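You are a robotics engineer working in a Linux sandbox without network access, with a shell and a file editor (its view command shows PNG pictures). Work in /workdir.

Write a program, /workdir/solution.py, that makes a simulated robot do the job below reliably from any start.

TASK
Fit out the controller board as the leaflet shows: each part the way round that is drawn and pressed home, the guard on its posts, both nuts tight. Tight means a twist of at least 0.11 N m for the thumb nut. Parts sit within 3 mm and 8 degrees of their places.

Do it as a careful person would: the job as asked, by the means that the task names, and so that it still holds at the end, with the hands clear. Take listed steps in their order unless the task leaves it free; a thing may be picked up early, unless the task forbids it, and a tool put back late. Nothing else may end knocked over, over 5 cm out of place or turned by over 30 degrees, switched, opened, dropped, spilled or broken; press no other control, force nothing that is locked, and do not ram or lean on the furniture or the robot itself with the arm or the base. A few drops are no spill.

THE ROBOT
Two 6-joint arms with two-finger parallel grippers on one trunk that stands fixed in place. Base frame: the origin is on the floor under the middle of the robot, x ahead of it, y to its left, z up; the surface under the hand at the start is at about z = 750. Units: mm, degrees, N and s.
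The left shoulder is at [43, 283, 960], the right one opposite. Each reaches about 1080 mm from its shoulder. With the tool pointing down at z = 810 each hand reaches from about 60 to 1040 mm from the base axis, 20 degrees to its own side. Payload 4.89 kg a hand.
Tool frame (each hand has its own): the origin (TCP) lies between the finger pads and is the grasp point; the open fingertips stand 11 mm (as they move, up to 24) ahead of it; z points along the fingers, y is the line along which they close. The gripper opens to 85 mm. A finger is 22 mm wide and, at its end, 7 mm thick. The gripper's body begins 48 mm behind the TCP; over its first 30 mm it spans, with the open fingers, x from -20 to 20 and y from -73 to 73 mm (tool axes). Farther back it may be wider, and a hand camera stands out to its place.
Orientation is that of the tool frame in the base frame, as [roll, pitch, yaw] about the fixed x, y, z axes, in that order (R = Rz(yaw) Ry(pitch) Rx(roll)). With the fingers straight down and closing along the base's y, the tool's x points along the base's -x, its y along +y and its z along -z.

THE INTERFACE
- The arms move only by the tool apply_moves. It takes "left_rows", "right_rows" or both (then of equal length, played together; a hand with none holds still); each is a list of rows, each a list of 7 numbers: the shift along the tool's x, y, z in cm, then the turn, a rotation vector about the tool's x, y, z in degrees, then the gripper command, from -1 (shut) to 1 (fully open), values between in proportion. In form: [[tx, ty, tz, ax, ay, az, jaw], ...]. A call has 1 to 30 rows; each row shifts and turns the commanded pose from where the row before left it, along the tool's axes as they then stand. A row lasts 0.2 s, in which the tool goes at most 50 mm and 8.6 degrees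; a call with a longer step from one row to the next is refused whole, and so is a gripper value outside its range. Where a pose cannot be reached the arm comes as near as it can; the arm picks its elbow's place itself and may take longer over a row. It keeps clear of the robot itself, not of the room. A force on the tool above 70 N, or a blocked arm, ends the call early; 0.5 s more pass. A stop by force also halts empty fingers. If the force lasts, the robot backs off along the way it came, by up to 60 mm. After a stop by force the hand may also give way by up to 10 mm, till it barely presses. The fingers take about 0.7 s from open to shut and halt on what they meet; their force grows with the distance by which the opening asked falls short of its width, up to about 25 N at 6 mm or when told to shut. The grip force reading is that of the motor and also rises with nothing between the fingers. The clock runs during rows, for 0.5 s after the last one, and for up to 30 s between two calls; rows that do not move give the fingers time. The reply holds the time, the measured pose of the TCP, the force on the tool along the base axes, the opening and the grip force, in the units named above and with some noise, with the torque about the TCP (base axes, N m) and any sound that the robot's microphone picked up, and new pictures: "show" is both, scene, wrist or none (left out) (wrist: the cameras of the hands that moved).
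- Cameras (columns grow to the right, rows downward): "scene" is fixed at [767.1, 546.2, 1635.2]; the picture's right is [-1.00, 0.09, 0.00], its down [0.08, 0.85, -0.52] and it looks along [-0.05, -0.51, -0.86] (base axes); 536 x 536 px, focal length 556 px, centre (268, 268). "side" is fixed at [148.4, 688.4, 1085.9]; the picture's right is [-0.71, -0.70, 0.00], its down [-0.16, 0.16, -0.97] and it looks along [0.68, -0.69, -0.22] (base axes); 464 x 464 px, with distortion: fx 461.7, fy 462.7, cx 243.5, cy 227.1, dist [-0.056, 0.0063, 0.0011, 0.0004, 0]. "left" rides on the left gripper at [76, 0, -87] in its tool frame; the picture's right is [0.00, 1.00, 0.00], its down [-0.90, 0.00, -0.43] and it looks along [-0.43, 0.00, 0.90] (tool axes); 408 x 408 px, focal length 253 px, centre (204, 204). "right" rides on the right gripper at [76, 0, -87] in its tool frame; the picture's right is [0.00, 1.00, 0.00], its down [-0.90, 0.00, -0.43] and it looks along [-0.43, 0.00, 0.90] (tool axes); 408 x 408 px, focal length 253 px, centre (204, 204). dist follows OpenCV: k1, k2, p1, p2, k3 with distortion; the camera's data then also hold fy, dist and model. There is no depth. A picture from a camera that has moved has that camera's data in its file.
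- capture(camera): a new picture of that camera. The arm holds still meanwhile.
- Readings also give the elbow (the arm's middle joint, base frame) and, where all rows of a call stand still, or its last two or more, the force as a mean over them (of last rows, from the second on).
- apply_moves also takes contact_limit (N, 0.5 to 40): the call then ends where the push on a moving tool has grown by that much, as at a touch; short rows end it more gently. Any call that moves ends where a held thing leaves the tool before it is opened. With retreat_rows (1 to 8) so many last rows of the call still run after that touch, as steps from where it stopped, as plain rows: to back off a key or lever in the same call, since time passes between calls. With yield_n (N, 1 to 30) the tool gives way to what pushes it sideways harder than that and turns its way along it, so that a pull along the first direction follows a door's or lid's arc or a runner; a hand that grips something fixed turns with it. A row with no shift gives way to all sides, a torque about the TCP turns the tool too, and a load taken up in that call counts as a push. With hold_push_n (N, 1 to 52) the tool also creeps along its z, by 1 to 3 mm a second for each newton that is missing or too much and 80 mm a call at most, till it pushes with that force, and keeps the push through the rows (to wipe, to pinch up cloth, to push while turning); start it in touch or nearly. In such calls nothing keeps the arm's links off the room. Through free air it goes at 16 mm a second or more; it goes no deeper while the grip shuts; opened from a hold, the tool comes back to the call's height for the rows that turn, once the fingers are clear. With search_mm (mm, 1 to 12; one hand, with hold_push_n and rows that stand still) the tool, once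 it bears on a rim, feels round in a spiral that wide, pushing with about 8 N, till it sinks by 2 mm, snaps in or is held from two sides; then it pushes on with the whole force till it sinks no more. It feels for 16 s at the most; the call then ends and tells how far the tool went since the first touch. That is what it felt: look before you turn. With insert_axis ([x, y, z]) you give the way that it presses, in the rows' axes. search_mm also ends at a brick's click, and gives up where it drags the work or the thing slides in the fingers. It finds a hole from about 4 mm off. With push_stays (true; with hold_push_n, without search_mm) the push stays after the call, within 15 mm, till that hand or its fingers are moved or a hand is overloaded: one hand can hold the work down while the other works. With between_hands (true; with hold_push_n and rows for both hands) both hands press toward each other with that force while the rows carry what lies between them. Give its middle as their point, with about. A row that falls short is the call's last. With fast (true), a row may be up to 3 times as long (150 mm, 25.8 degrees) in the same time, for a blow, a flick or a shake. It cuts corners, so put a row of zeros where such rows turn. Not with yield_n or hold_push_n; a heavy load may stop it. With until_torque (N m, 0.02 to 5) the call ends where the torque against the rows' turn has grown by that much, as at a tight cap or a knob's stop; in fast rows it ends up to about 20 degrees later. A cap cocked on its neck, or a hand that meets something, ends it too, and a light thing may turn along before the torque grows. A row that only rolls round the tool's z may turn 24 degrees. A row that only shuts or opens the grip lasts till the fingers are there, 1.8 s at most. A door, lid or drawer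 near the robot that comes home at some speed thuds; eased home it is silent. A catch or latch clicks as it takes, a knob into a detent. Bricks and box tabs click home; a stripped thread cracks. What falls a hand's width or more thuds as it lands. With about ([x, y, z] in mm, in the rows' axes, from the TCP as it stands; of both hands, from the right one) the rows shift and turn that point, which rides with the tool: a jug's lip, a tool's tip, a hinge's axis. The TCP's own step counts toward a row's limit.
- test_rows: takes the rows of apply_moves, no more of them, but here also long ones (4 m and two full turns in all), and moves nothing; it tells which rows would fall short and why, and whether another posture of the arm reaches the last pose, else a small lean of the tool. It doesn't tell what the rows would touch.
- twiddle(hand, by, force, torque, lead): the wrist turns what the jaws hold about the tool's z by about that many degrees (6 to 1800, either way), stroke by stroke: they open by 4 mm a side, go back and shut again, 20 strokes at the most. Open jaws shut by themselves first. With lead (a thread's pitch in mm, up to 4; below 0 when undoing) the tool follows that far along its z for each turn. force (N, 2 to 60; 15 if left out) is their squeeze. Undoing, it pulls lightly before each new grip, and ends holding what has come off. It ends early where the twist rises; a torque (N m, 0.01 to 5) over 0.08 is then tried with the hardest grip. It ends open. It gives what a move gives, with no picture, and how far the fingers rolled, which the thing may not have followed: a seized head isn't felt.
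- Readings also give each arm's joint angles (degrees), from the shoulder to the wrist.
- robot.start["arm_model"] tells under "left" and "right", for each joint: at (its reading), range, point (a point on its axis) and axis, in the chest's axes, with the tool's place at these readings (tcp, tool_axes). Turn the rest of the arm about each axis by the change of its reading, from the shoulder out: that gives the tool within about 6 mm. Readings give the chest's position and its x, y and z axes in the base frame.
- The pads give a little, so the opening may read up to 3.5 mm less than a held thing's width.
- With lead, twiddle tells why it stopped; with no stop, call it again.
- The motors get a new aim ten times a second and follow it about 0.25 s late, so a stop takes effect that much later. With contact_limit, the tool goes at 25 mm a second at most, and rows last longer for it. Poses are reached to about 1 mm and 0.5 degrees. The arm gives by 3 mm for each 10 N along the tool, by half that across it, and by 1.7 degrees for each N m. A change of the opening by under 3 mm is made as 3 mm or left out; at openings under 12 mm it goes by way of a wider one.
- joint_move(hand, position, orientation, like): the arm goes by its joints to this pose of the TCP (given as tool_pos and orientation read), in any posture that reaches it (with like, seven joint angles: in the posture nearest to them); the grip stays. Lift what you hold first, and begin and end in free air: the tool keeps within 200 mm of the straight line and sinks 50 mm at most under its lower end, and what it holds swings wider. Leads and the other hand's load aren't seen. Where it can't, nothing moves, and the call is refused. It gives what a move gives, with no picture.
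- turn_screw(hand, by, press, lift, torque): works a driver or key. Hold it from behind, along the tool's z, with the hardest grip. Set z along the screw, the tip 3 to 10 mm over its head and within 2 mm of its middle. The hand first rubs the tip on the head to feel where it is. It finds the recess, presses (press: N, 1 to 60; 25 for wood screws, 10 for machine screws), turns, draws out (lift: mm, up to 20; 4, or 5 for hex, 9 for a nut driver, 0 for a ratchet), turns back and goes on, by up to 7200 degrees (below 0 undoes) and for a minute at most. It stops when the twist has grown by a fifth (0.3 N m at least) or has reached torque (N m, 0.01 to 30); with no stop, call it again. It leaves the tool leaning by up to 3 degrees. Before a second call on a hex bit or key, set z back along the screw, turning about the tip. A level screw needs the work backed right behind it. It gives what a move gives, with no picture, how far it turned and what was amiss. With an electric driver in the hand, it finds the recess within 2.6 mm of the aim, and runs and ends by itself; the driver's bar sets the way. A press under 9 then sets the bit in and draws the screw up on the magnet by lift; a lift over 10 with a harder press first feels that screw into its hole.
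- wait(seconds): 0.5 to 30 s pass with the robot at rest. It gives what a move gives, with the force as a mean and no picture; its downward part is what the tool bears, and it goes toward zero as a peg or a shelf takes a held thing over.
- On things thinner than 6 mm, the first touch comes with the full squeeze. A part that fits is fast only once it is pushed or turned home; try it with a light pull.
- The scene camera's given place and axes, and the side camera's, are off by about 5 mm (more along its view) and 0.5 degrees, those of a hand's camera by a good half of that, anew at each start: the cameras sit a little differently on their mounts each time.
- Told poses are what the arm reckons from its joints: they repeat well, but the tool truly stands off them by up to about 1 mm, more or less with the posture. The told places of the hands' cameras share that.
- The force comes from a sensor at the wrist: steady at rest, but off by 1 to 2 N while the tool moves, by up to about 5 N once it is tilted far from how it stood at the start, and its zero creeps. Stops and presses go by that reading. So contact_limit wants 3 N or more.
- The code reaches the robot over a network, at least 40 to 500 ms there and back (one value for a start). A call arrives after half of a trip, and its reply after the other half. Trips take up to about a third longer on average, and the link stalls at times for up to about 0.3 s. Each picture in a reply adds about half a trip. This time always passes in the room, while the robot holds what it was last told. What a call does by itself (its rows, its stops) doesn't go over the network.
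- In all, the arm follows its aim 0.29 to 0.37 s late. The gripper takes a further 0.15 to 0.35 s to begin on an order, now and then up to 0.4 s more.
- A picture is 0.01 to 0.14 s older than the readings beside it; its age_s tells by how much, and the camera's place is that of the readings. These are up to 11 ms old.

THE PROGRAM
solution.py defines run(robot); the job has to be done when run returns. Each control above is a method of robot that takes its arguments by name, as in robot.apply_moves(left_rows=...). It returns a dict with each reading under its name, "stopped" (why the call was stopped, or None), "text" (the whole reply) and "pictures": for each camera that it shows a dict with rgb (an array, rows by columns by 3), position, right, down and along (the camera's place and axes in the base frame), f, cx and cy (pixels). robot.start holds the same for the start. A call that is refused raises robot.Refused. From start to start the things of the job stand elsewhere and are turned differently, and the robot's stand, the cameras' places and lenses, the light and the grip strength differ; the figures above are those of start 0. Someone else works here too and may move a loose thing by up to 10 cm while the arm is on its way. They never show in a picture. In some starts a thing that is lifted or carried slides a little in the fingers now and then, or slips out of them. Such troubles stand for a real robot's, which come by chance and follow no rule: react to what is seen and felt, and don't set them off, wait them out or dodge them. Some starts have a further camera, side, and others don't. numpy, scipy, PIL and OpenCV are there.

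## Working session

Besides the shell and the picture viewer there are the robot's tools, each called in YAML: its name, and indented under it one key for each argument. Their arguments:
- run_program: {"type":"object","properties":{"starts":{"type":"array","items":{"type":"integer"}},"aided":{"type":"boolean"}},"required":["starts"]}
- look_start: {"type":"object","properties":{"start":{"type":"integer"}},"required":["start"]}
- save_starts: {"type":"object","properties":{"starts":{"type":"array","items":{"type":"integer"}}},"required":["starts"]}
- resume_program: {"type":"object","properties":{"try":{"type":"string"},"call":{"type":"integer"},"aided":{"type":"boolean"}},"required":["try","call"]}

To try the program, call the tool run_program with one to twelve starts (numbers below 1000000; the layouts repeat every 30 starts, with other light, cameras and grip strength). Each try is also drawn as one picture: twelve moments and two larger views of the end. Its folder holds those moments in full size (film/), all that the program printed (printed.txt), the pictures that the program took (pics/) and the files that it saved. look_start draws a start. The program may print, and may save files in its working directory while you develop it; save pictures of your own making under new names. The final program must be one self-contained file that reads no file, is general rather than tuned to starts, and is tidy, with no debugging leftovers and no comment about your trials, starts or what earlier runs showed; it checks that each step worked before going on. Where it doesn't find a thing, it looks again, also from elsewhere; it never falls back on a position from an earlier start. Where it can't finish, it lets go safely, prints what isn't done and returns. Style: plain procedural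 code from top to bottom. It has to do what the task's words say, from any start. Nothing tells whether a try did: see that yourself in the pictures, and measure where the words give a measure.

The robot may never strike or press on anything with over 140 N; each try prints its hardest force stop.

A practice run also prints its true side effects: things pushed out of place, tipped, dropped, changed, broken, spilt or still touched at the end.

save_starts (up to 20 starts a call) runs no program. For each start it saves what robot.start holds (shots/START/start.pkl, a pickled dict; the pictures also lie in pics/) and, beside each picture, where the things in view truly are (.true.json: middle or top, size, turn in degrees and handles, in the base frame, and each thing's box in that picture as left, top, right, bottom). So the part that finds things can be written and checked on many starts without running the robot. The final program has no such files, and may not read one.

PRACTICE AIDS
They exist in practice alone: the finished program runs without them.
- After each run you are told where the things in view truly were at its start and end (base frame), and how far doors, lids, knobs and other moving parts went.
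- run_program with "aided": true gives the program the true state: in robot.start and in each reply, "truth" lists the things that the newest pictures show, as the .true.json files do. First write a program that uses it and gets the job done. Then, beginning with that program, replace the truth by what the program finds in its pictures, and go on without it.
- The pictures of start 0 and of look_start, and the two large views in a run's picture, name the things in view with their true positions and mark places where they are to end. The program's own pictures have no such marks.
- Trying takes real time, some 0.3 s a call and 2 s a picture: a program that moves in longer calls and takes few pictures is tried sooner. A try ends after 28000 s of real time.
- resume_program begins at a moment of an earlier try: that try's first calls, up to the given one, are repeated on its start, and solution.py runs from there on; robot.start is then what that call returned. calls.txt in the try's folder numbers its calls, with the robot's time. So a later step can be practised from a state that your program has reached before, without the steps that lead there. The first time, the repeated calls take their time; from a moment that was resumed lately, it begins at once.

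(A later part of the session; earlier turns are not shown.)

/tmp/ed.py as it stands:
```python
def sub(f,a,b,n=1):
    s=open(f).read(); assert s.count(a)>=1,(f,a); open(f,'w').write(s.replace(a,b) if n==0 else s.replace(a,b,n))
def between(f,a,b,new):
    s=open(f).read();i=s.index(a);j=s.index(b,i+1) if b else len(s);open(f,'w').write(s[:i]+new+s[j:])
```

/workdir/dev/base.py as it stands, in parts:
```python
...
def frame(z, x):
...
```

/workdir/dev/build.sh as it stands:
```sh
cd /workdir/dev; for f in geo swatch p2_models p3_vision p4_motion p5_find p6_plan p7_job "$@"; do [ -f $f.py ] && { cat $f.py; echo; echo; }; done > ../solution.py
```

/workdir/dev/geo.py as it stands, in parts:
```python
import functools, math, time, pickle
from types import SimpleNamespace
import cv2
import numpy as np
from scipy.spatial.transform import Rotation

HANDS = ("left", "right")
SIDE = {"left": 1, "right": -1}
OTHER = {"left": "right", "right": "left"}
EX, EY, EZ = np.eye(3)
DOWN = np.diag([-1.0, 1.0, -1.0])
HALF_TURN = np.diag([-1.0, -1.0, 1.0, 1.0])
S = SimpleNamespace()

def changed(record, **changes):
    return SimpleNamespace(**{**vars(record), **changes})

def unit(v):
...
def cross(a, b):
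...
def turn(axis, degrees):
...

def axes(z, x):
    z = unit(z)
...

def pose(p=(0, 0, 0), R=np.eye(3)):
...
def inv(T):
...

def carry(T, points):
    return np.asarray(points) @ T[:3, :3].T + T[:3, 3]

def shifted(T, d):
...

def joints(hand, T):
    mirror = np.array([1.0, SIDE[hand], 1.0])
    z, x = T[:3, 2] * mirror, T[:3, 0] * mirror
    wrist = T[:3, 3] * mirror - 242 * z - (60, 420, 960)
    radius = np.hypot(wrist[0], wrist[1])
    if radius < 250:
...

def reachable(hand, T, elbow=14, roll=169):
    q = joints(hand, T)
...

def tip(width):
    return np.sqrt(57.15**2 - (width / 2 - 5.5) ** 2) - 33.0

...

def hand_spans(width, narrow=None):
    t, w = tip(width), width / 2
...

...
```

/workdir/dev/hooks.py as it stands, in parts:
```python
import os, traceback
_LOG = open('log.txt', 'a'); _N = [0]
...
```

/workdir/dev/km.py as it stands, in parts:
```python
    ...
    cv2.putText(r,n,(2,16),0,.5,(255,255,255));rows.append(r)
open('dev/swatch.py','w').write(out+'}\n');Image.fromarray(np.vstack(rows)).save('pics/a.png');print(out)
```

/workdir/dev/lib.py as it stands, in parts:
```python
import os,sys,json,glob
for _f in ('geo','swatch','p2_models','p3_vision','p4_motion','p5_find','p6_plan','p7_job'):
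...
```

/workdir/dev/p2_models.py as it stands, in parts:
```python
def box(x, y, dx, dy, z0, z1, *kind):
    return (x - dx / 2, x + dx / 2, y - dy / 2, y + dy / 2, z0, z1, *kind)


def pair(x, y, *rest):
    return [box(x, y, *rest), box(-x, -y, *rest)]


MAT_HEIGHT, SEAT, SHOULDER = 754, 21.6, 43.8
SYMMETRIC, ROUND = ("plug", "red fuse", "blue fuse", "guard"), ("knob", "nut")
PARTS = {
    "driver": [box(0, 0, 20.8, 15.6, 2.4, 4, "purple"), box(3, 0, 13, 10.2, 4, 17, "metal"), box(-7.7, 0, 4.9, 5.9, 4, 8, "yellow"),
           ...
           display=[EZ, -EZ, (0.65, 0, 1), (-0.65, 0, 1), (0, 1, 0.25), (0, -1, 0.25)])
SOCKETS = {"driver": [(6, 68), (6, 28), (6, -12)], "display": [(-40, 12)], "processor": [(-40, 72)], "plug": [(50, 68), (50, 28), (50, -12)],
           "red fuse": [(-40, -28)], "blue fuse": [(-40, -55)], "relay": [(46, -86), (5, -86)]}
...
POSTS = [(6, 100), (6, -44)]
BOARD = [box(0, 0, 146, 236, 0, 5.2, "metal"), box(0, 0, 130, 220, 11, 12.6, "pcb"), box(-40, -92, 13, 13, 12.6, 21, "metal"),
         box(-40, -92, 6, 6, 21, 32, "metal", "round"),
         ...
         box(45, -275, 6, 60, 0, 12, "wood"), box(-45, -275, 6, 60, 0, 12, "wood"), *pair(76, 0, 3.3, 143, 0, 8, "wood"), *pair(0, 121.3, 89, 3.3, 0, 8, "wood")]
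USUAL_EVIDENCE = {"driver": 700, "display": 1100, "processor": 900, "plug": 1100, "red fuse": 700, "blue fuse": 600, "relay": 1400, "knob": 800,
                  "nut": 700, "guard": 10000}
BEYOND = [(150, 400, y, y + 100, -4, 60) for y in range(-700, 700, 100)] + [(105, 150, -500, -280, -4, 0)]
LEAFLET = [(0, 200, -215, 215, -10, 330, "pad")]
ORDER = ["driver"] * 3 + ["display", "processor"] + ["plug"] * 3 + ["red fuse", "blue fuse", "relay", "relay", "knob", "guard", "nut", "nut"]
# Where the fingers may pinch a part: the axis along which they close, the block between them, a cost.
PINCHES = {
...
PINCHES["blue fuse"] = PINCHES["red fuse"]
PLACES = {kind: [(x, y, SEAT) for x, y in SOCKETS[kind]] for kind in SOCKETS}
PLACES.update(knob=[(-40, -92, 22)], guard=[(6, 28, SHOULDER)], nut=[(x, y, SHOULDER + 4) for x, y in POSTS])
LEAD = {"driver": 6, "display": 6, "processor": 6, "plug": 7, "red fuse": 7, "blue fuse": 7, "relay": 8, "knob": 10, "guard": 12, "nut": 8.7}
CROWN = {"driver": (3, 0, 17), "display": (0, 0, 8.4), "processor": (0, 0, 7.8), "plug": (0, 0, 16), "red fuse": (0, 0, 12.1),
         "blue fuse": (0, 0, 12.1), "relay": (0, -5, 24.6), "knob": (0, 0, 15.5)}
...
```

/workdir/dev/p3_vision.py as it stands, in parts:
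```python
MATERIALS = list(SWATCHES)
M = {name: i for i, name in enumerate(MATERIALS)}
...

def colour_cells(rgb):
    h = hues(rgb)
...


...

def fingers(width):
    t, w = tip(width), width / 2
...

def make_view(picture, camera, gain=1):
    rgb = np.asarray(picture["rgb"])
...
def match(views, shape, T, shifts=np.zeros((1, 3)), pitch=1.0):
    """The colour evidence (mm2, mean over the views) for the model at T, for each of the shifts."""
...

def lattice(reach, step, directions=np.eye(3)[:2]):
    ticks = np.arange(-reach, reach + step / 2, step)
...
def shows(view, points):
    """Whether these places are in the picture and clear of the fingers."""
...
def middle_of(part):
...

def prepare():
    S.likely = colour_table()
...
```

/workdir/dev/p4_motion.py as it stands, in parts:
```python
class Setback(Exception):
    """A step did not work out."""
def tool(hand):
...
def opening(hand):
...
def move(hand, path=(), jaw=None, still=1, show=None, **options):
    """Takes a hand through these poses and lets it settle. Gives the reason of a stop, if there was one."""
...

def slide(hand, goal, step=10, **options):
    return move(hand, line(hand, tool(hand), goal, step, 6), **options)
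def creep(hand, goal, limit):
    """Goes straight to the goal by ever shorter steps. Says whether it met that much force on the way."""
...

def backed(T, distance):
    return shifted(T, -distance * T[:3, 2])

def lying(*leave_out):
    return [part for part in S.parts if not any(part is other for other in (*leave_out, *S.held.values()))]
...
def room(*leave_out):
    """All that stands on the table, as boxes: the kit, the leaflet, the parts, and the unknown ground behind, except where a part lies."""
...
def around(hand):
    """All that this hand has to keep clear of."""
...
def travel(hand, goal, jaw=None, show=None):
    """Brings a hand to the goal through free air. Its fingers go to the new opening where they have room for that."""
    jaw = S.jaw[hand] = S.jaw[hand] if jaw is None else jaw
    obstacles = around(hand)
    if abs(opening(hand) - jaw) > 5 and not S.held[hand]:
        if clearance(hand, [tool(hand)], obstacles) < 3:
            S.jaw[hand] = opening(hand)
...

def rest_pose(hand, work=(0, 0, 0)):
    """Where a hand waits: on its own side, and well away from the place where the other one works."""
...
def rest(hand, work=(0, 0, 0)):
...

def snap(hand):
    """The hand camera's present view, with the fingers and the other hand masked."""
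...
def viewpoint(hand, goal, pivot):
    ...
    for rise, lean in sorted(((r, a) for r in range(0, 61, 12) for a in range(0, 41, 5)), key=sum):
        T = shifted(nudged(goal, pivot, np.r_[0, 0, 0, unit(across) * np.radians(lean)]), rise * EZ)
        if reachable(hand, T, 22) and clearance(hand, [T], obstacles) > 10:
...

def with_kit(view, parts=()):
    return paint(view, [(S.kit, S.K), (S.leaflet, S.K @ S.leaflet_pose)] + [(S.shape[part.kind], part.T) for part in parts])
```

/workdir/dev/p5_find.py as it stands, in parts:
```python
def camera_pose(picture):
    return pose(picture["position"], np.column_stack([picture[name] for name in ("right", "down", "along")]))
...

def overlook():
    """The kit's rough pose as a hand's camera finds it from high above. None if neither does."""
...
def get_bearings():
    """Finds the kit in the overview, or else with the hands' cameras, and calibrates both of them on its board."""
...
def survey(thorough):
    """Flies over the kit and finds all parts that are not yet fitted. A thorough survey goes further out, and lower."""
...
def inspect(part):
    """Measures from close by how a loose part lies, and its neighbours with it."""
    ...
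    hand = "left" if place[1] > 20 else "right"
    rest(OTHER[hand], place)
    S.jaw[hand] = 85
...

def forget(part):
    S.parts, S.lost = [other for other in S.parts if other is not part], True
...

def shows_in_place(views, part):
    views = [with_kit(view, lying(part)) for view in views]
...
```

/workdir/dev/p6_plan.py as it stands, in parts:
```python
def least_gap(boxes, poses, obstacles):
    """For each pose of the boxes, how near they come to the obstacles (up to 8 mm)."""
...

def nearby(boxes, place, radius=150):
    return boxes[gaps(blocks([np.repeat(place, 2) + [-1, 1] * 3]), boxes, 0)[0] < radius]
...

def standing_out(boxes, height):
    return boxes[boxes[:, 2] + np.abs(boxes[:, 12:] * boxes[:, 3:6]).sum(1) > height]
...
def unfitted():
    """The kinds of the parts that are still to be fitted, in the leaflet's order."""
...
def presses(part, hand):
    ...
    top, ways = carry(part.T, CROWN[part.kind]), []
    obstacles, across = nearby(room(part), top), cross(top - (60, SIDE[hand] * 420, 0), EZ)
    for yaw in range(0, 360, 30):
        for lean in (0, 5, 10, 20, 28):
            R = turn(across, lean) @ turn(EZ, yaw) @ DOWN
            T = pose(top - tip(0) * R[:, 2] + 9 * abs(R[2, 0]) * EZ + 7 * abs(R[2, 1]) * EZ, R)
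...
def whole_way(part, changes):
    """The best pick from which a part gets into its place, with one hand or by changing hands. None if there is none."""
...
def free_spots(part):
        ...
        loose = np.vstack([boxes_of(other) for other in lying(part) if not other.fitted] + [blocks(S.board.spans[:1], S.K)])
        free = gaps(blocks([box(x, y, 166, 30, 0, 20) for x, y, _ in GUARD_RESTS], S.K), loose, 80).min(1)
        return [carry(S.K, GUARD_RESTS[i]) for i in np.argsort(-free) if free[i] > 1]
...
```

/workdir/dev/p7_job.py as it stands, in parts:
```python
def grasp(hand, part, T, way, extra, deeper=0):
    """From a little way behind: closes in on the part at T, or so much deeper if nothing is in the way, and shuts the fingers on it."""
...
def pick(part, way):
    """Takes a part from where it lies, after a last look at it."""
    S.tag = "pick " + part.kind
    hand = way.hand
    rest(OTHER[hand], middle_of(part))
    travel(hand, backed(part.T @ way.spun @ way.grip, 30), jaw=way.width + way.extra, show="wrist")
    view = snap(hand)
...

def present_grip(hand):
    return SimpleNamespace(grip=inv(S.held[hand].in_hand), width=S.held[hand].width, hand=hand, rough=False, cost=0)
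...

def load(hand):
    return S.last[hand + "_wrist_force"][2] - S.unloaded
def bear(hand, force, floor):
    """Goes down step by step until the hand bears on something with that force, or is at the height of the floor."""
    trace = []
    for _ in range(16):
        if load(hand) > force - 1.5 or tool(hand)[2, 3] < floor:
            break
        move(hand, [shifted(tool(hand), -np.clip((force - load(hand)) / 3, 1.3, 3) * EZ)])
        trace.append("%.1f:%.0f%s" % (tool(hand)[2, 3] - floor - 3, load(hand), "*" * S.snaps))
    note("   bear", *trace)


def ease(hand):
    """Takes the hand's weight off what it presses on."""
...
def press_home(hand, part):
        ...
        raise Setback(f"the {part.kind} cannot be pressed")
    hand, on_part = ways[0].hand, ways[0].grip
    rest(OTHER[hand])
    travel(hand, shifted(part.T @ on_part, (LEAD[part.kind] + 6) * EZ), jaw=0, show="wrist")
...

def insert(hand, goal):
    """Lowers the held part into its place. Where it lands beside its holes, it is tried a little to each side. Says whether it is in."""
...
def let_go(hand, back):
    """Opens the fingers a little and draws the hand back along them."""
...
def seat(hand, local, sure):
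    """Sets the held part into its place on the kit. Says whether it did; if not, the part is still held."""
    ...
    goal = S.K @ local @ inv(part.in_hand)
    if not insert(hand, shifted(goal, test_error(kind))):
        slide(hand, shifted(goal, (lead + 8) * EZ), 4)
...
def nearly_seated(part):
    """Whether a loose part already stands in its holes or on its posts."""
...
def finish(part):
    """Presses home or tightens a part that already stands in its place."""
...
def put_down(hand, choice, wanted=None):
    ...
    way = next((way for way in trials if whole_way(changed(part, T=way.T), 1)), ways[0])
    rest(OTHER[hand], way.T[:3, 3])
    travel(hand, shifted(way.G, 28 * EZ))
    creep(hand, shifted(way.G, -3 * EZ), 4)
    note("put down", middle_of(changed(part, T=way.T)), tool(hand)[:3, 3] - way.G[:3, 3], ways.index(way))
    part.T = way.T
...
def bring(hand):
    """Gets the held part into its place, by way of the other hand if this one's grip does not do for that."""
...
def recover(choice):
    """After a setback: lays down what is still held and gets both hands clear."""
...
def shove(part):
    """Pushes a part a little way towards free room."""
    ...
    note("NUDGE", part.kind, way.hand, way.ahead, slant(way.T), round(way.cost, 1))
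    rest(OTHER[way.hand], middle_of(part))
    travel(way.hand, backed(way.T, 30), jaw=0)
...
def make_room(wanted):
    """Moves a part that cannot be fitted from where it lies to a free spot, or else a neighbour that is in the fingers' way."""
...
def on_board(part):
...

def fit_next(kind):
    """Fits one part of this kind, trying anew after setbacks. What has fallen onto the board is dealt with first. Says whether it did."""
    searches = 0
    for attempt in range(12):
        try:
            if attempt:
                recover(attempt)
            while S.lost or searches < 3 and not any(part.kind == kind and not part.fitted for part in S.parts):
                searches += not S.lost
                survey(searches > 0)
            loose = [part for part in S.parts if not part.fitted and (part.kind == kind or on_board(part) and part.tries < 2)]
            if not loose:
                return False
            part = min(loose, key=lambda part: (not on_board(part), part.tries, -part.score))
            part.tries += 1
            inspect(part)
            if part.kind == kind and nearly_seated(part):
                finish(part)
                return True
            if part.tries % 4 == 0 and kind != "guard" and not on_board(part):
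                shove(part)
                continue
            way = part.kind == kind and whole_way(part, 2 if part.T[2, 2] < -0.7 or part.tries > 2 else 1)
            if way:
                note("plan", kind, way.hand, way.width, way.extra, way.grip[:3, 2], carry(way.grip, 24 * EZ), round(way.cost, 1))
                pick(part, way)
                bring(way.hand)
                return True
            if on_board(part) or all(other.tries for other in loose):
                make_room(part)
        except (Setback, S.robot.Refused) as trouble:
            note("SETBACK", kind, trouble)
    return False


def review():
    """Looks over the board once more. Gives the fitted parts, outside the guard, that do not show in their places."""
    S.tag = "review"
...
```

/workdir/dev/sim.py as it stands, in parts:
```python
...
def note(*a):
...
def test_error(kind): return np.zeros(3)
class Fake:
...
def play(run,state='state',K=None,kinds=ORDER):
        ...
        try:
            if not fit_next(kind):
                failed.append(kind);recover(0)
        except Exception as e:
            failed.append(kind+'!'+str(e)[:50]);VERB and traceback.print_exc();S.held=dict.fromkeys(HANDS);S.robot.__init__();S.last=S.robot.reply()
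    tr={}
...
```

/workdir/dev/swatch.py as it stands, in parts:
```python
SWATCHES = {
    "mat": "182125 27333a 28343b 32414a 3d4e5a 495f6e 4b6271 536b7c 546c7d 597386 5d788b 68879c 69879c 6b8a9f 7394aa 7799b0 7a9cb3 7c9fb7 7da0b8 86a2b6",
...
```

```bash
cd /workdir/dev; export OMP_NUM_THREADS=1; cat > /tmp/e7.py <<'EOF'
exec(open('/tmp/ed.py').read())
between('p4_motion.py','def rest_pose','def snap','''def rest(hand, work=None):
    """Takes a hand to wait on its own side, well away from the other one and from the pose at which that is going to work."""
    side = SIDE[hand]
    spots = [400 + side * S.K[1, 3] / 2, side * tool(OTHER[hand])[1, 3] + 250]
    if work is not None:
        spots += [side * work[1, 3] + 300, side * backed(work, 280)[1, 3] + 170]
    goal = pose([S.K[0, 3] - 190, side * max(spots), 950], DOWN)
    off = tool(hand)[:3, 3] - goal[:3, 3]
    if max(abs(off[0]), abs(off[2]), -side * off[1]) > 10:
        travel(hand, goal)


''')
sub('p5_find.py','rest(OTHER[hand], place)','rest(OTHER[hand], pose(place, DOWN))')
sub('p7_job.py','''    hand = way.hand
    rest(OTHER[hand], middle_of(part))
    travel(hand, backed(part.T @ way.spun @ way.grip, 30), jaw''','''    hand, before = way.hand, backed(part.T @ way.spun @ way.grip, 30)
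    rest(OTHER[hand], before)
    travel(hand, before, jaw''')
sub('p7_job.py','rest(OTHER[hand], way.T[:3, 3])','rest(OTHER[hand], way.G)')
sub('p7_job.py','rest(OTHER[way.hand], middle_of(part))','rest(OTHER[way.hand], way.T)')
sub('p7_job.py','''ways[0].grip
    rest(OTHER[hand])''','''ways[0].grip
    rest(OTHER[hand], part.T @ on_part)''')
EOF
python /tmp/e7.py; grep -n rest_pose *.py; cd ..; (timeout 570 python dev/drop.py "[208]+list(range(300,600,2))" > /tmp/d0.txt 2>&1 & timeout 570 python dev/drop.py "[176]+list(range(301,600,2))" > /tmp/d1.txt 2>&1; wait); cat /tmp/d0.txt /tmp/d1.txt | wc -l; cat /tmp/d0.txt /tmp/d1.txt | grep -E "FAILED|way|no room|cannot|^208|^176|Error|UNREACH" | cut -c1-260
```

```text
53
208 nut [ 76. 224.] 0 [-1.  0.  0.] 017_start72 [722. 152.] parts 16 t 245 cpu 12 ok  {'STAGING nut left': 1}
302 knob [144. 262.] -4 [ 0.  0. -1.] 017_start70 [822. -50.] parts 16 t 122 cpu 61 ok  {'knob the left hand finds no free way': 2}
314 nut [ -14. -312.] 0 [-1.  0.  0.] 016_start85 [871. 150.] parts 16 t 260 cpu 60 FAILED ['nut'] {'NUDGE nut right': 12}
324 processor [28. 65.] 12.6 [-1.  0.  0.] 016_start85 [871. 151.] parts 16 t 0 cpu 12 FAILED ['processor!The truth value of an array with more than one ele'] {'STAGING processor left': 1}
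176 nut [ -48. -461.] -4 [ 0.  0. -1.] 016_start79 [721. 101.] parts 16 t 291 cpu 50 ok  {'STAGING nut right': 1, 'STAGING nut left': 1}
```

```bash
cd /workdir; export OMP_NUM_THREADS=1; python - <<'EOF'
import pickle,glob,numpy as np
P=[];A=[]
for f in sorted(glob.glob('shots/*/start.pkl')):
    s=pickle.load(open(f,'rb'));P.append(s['chest position']+list(np.ravel(s['chest axes'])))
    m=s['arm_model']['left'];j=m['joints'] if isinstance(m,dict) and 'joints' in m else m
print(len(P),np.min(P,0).round(3),np.max(P,0).round(3))
EOF
cd dev; cp -r . /tmp/dev_backup; cat > /tmp/e8.py <<'EOF'
exec(open('/tmp/ed.py').read())
import re
# geo
s=open('geo.py').read()
s=re.sub(r'\n+(def )',r'\n\n\n\1',s)
open('geo.py','w').write(s)
sub('geo.py','import functools, math, time, pickle\nfrom types import SimpleNamespace\nimport cv2','import functools\nimport math\nfrom types import SimpleNamespace\n\nimport cv2')
sub('geo.py','S = SimpleNamespace()\n','S = SimpleNamespace()  # All that the program knows; see start().\n\n\n# ---------- Poses (4 x 4, mm), boxes and the arm\'s reach\n')
def doc(f,head,text):
    s=open(f).read();i=s.index(head);j=s.index(':\n',i)+2
    assert not s[j:].lstrip().startswith('"""'),(f,head)
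    open(f,'w').write(s[:j]+'    """'+text+'"""\n'+s[j:])
doc('geo.py','def changed(','A copy of a record with some fields replaced.')
doc('geo.py','def axes(','The rotation with this z axis, and its x axis as near to x as can be.')
doc('geo.py','def carry(','Points given in the frame T, in the frame that T is given in.')
doc('geo.py','def joints(','The six joint angles for a tool pose, elbow up, with the right arm mirrored onto the left one. None if there are none.')
doc('geo.py','def reachable(','Whether a pose can be had with the elbow bent by so much at least and the wrist rolled by so much at most.')
doc('geo.py','def tip(','How far the fingertips stand ahead of the TCP at an opening.')
doc('geo.py','def hand_spans(','The fingers, wrist and camera as spans in the tool frame, with the opening anywhere from narrow to width.')
sub('geo.py','(60, 420, 960)\n    radius','ARM_BASE\n    radius')
sub('geo.py','HALF_TURN =','ARM_BASE = np.array([60.0, 420.0, 960.0])\nHALF_TURN =')
sub('geo.py','def tip(width)','''def lean_axis(hand, place):
    """The axis about which a tool at this place leans back towards its shoulder."""
    return unit(cross(place - ARM_BASE * (1, SIDE[hand], 1), EZ))


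def tip(width)''')
sub('p4_motion.py','''    obstacles = around(hand)
    across = np.cross(pivot - (60, SIDE[hand] * 420, 0), EZ)
''','''    obstacles = around(hand)
''')
sub('p4_motion.py','unit(across) * np.radians(lean)','lean_axis(hand, pivot) * np.radians(lean)')
sub('p6_plan.py','obstacles, across = nearby(room(part), top), cross(top - (60, SIDE[hand] * 420, 0), EZ)','obstacles = nearby(room(part), top)')
sub('p6_plan.py','R = turn(across, lean) @','R = turn(lean_axis(hand, top), lean) @')
# swatches, models
sub('swatch.py','SWATCHES = {','''# ---------- What the kit and its parts look like

# The colours (hex RGB) that each material takes on, from deep shade to glare.
SWATCHES = {''')
doc('p2_models.py','def box(','A span about (x, y), followed by its material and, for a cylinder, "round".')
doc('p2_models.py','def pair(','Two such spans, on either side of the origin.')
between('p2_models.py','MAT_HEIGHT, SEAT','PARTS = {','''# The leaflet's steps in their order.
ORDER = ["driver"] * 3 + ["display", "processor"] + ["plug"] * 3 + ["red fuse", "blue fuse", "relay", "relay", "knob", "guard", "nut", "nut"]
SYMMETRIC, ROUND = ("plug", "red fuse", "blue fuse", "guard"), ("knob", "nut")
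# Each part in its own frame: the way round that the leaflet draws it, with z = 0 where it meets its seat.
''')
s=open('p2_models.py').read()
i=s.rindex('ORDER = ');j=s.index('\n',i)+1;s=s[:i]+s[j:]
i=s.index('USUAL_EVIDENCE');j=s.index('BEYOND');ev=s[i:j];s=s[:i]+s[j:]
i=s.index('PLACES = {');j=s.index('LEAD =');pl=s[i:j];s=s[:i]+s[j:]
i=s.index('GUARD_RESTS');gr=s[i:].strip()+'\n';s=s[:i].rstrip()+'\n'
i=s.index('# Where the fingers may pinch');hand=s[i:];s=s[:i]
i=s.index('SOCKETS = {')
s=s[:i]+'# The colour evidence (mm2) that a part in plain view gives.\n'+ev+hand+'''
# The kit's frame: on the mat under the middle of the board, x away from the robot, y to its left.
MAT_HEIGHT, SEAT, SHOULDER = 754, 21.6, 43.8
'''+s[i:]
s=s.replace('BOARD = [',pl+'BOARD = [').replace('BEYOND = [',gr+'# Ground behind the kit that is not looked at, and so is kept clear of.\nBEYOND = [')
s=s.replace('LEAD = {','# How far a part goes in, from its first touch to its seat.\nLEAD = {').replace('CROWN = {','# Where to press on the parts that snap home.\nCROWN = {')
s=s.replace('LEAFLET = [','# The leaflet with its stand, in its own leaning frame.\nLEAFLET = [')
open('p2_models.py','w').write(s)
# vision
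sub('p3_vision.py','MATERIALS = list','# ---------- Fitting models to pictures\n\nMATERIALS = list')
doc('p3_vision.py','def colour_cells(','For each pixel, its cell in the colour table.')
doc('p3_vision.py','def fingers(','A model of the gripper at this opening, to mask it in pictures.')
doc('p3_vision.py','def make_view(','A picture with its camera\'s pose, its gradients and its colour cells. Nothing is expected in it yet.')
doc('p3_vision.py','def lattice(','A grid of shifts along these directions.')
doc('p3_vision.py','def prepare(','Builds the colour tables and the models.')
# motion
sub('p4_motion.py','class Setback','# ---------- Moving the hands\n\n\nclass Setback')
doc('p4_motion.py','def slide(','Goes straight to the goal by steps of this length.')
doc('p4_motion.py','def backed(','A tool pose drawn back along its fingers.')
doc('p4_motion.py','def lying(','The parts that are in neither hand.')
doc('p4_motion.py','def with_kit(','A copy of the view that expects the kit, the leaflet and these parts.')
# find
between('p5_find.py','def camera_pose','def overlook','''# ---------- Finding the kit and the parts


def camera_pose(picture):
    return pose(picture["position"], np.column_stack([picture[name] for name in ("right", "down", "along")]))


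def start(robot):
    S.robot, S.last = robot, robot.start  # The robot and its last reply.
    S.K, S.parts, S.lost = None, [], True  # The kit's pose, the parts that were found, and whether they need looking for.
    S.jaw, S.held = dict.fromkeys(HANDS, 85.0), dict.fromkeys(HANDS)  # Each hand's opening as ordered, and the part in it.
    S.snaps, S.unloaded = 0, 0.0  # The snaps heard since a press began, and the force reading before it.
    S.told_mount = inv(tool("left")) @ camera_pose(S.last["pictures"]["left"])
    S.mount, S.gain = dict.fromkeys(HANDS, S.told_mount), dict.fromkeys(HANDS, 1)  # Each camera's seat on its tool, and its colour gains.
    prepare()


''')
doc('p5_find.py','def forget(','Drops a part from what is known, so that it is looked for again.')
doc('p5_find.py','def shows_in_place(','Whether a fitted part can be made out where it should be.')
# plan
sub('p6_plan.py','def least_gap','# ---------- Planning grips\n\n\ndef least_gap')
doc('p6_plan.py','def nearby(','Those of the boxes that come near a place.')
doc('p6_plan.py','def standing_out(','Those of the boxes that reach above a height.')
# job
sub('p7_job.py','def grasp(','# ---------- The job\n\n\ndef grasp(')
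doc('p7_job.py','def present_grip(','The grip in which a hand now holds its part.')
doc('p7_job.py','def load(','How hard a hand presses down.')
between('p7_job.py','    trace = []\n','def ease','''    for _ in range(16):
        if load(hand) > force - 1.5 or tool(hand)[2, 3] < floor:
            break
        move(hand, [shifted(tool(hand), -np.clip((force - load(hand)) / 3, 1.3, 3) * EZ)])
        note("   bear %.1f:%.0f%s" % (tool(hand)[2, 3] - floor - 3, load(hand), "*" * S.snaps))


''')
sub('p7_job.py','insert(hand, shifted(goal, test_error(kind)))','insert(hand, goal)')
sub('p7_job.py',', ways.index(way))',')')
between('p7_job.py','def fit_next','def review','''def fit_next(kind):
    """Fits one part of this kind, trying anew after setbacks. What has fallen onto the board is dealt with first."""
    searches = 0
    for attempt in range(18):
        S.lost |= attempt in (6, 12)
        try:
            if attempt:
                recover(attempt)
            while S.lost or searches < 3 and not any(part.kind == kind and not part.fitted for part in S.parts):
                searches += not S.lost
                survey(searches > 0)
            loose = [part for part in S.parts if not part.fitted and (part.kind == kind or on_board(part) and part.tries < 2)]
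            if not loose:
                break
            part = min(loose, key=lambda part: (not on_board(part), part.tries, -part.score))
            part.tries += 1
            inspect(part)
            if part.kind == kind and nearly_seated(part):
                return finish(part)
            if part.tries % 4 == 0 and kind != "guard" and not on_board(part):
                shove(part)
                continue
            way = part.kind == kind and whole_way(part, 2 if part.T[2, 2] < -0.7 or part.tries > 2 else 1)
            if way:
                note("plan", kind, way.hand, way.width, way.extra, way.grip[:3, 2], carry(way.grip, 24 * EZ), round(way.cost, 1))
                pick(part, way)
                return bring(way.hand)
            if on_board(part) or all(other.tries for other in loose):
                make_room(part)
        except (Setback, S.robot.Refused) as trouble:
            note("SETBACK", kind, trouble)
            print(f"Trying again: {str(trouble).split(';')[0]}.")
    raise Setback(f"the {kind} could not be {'fitted' if any(part.kind == kind and not part.fitted for part in S.parts) else 'found'}")


''')
open('p8_run.py','w').write('''def stand_clear():
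    """Takes both hands away from the work. A part that finds no free spot is lowered until it touches, and let go there."""
    for choice in range(4):
        try:
            return recover(choice)
        except (Setback, S.robot.Refused) as trouble:
            print(f"Trying again: {trouble}.")
    for hand in HANDS:
        if S.held[hand]:
            creep(hand, shifted(tool(hand), (S.K[2, 3] - tool(hand)[2, 3]) * EZ), 4)
            let_go(hand, 60)


def run(robot):
    start(robot)
    try:
        get_bearings()
        for kind in ORDER:
            fit_next(kind)
        for kind in review():
            print(f"In doubt: the {kind} does not show in its place.")
    except (Setback, robot.Refused) as trouble:
        print(f"Stopped: {trouble}.")
    if S.K is not None:
        stand_clear()
    print("Not done: " + ", ".join(unfitted()) + "." if unfitted() else "All parts are fitted and both nuts are tight.")
''')
sub('hooks.py','import os, traceback','import os, traceback, time, pickle')
sub('lib.py','import os,sys,json,glob','import os,sys,json,glob,time,pickle')
sub('r_full.py','''                if not fit_next(kind):
                    note('FAILED', kind); failed.append(kind)
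                    recover(0)
''','''                fit_next(kind)
            except Setback:
                note('FAILED', kind); failed.append(kind)
                recover(0)
''')
sub('r_full.py','        review()\n',"        print(review())\n")
sub('sim.py','''            if not fit_next(kind):
                failed.append(kind);recover(0)
''','''            fit_next(kind)
        except Setback:
            failed.append(kind);S.held=dict.fromkeys(HANDS);S.robot.__init__();S.last=S.robot.reply()
''')
EOF
python /tmp/e8.py && cat > final.py <<'EOF'
"""Builds the final solution.py: the pieces without their logging lines."""
import re
HEAD='''"""Fits out the controller board as the leaflet shows.

The hands' cameras are calibrated on the board, and the parts are found by fitting models of them to the pictures.
Part by part, in the leaflet's order, the program looks from close by, plans a grip, picks the part up and, where it
has to be stood upright, passes it to the other hand. It lowers the part into its place until that is felt or heard,
presses it home or screws it tight, and looks at the result. After a setback it looks again and tries anew.
"""
'''
out=[]
for f in 'geo swatch p2_models p3_vision p4_motion p5_find p6_plan p7_job p8_run'.split():
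    lines=[l.rstrip() for l in open(f'/workdir/dev/{f}.py').read().strip().split('\n')]
    out.append('\n'.join(l for l in lines if not re.match(r'\s*((note|remember|save_state)\(|S\.tag =|if .*: note\()',l)))
open('/workdir/solution.py','w').write(HEAD+'\n\n\n'.join(out)+'\n')
EOF
cd ..; python dev/final.py; python dev/undef.py; python -m pyflakes solution.py 2>&1 | head; wc solution.py; awk 'length>150' solution.py | grep -v '": "' | wc -l; grep -nE "note\(|truth|pickle|time\b|S\.tag" solution.py
```

```text
30 [-3.000e-01 -2.000e-01  9.598e+02  1.000e+00 -0.000e+00  0.000e+00
  0.000e+00  1.000e+00  0.000e+00  0.000e+00  0.000e+00  1.000e+00] [3.000e-01 2.000e-01 9.602e+02 1.000e+00 0.000e+00 0.000e+00 0.000e+00
 1.000e+00 0.000e+00 0.000e+00 0.000e+00 1.000e+00]
unused ['run']
python3.13: No module named pyflakes
  1955  14186 100300 solution.py
4
979:    hub, dice, halves = pose([S.K[0, 3] - 130, S.K[1, 3] / 2 + SIDE[hand] * 120, 930], DOWN), np.random.default_rng(int(S.last["time"])), []
```

```bash
cd /workdir; cp solution.py /tmp/final_v1.py; bash dev/build.sh hooks r_full; python dev/undef.py; rm -rf runs/013_*/views.pkl; df -h /workdir | tail -1
```

```text
unused ['test_error', 'sounds', 'os', 'run']
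/dev/vda        252G  6.3G   75G   8% /
```

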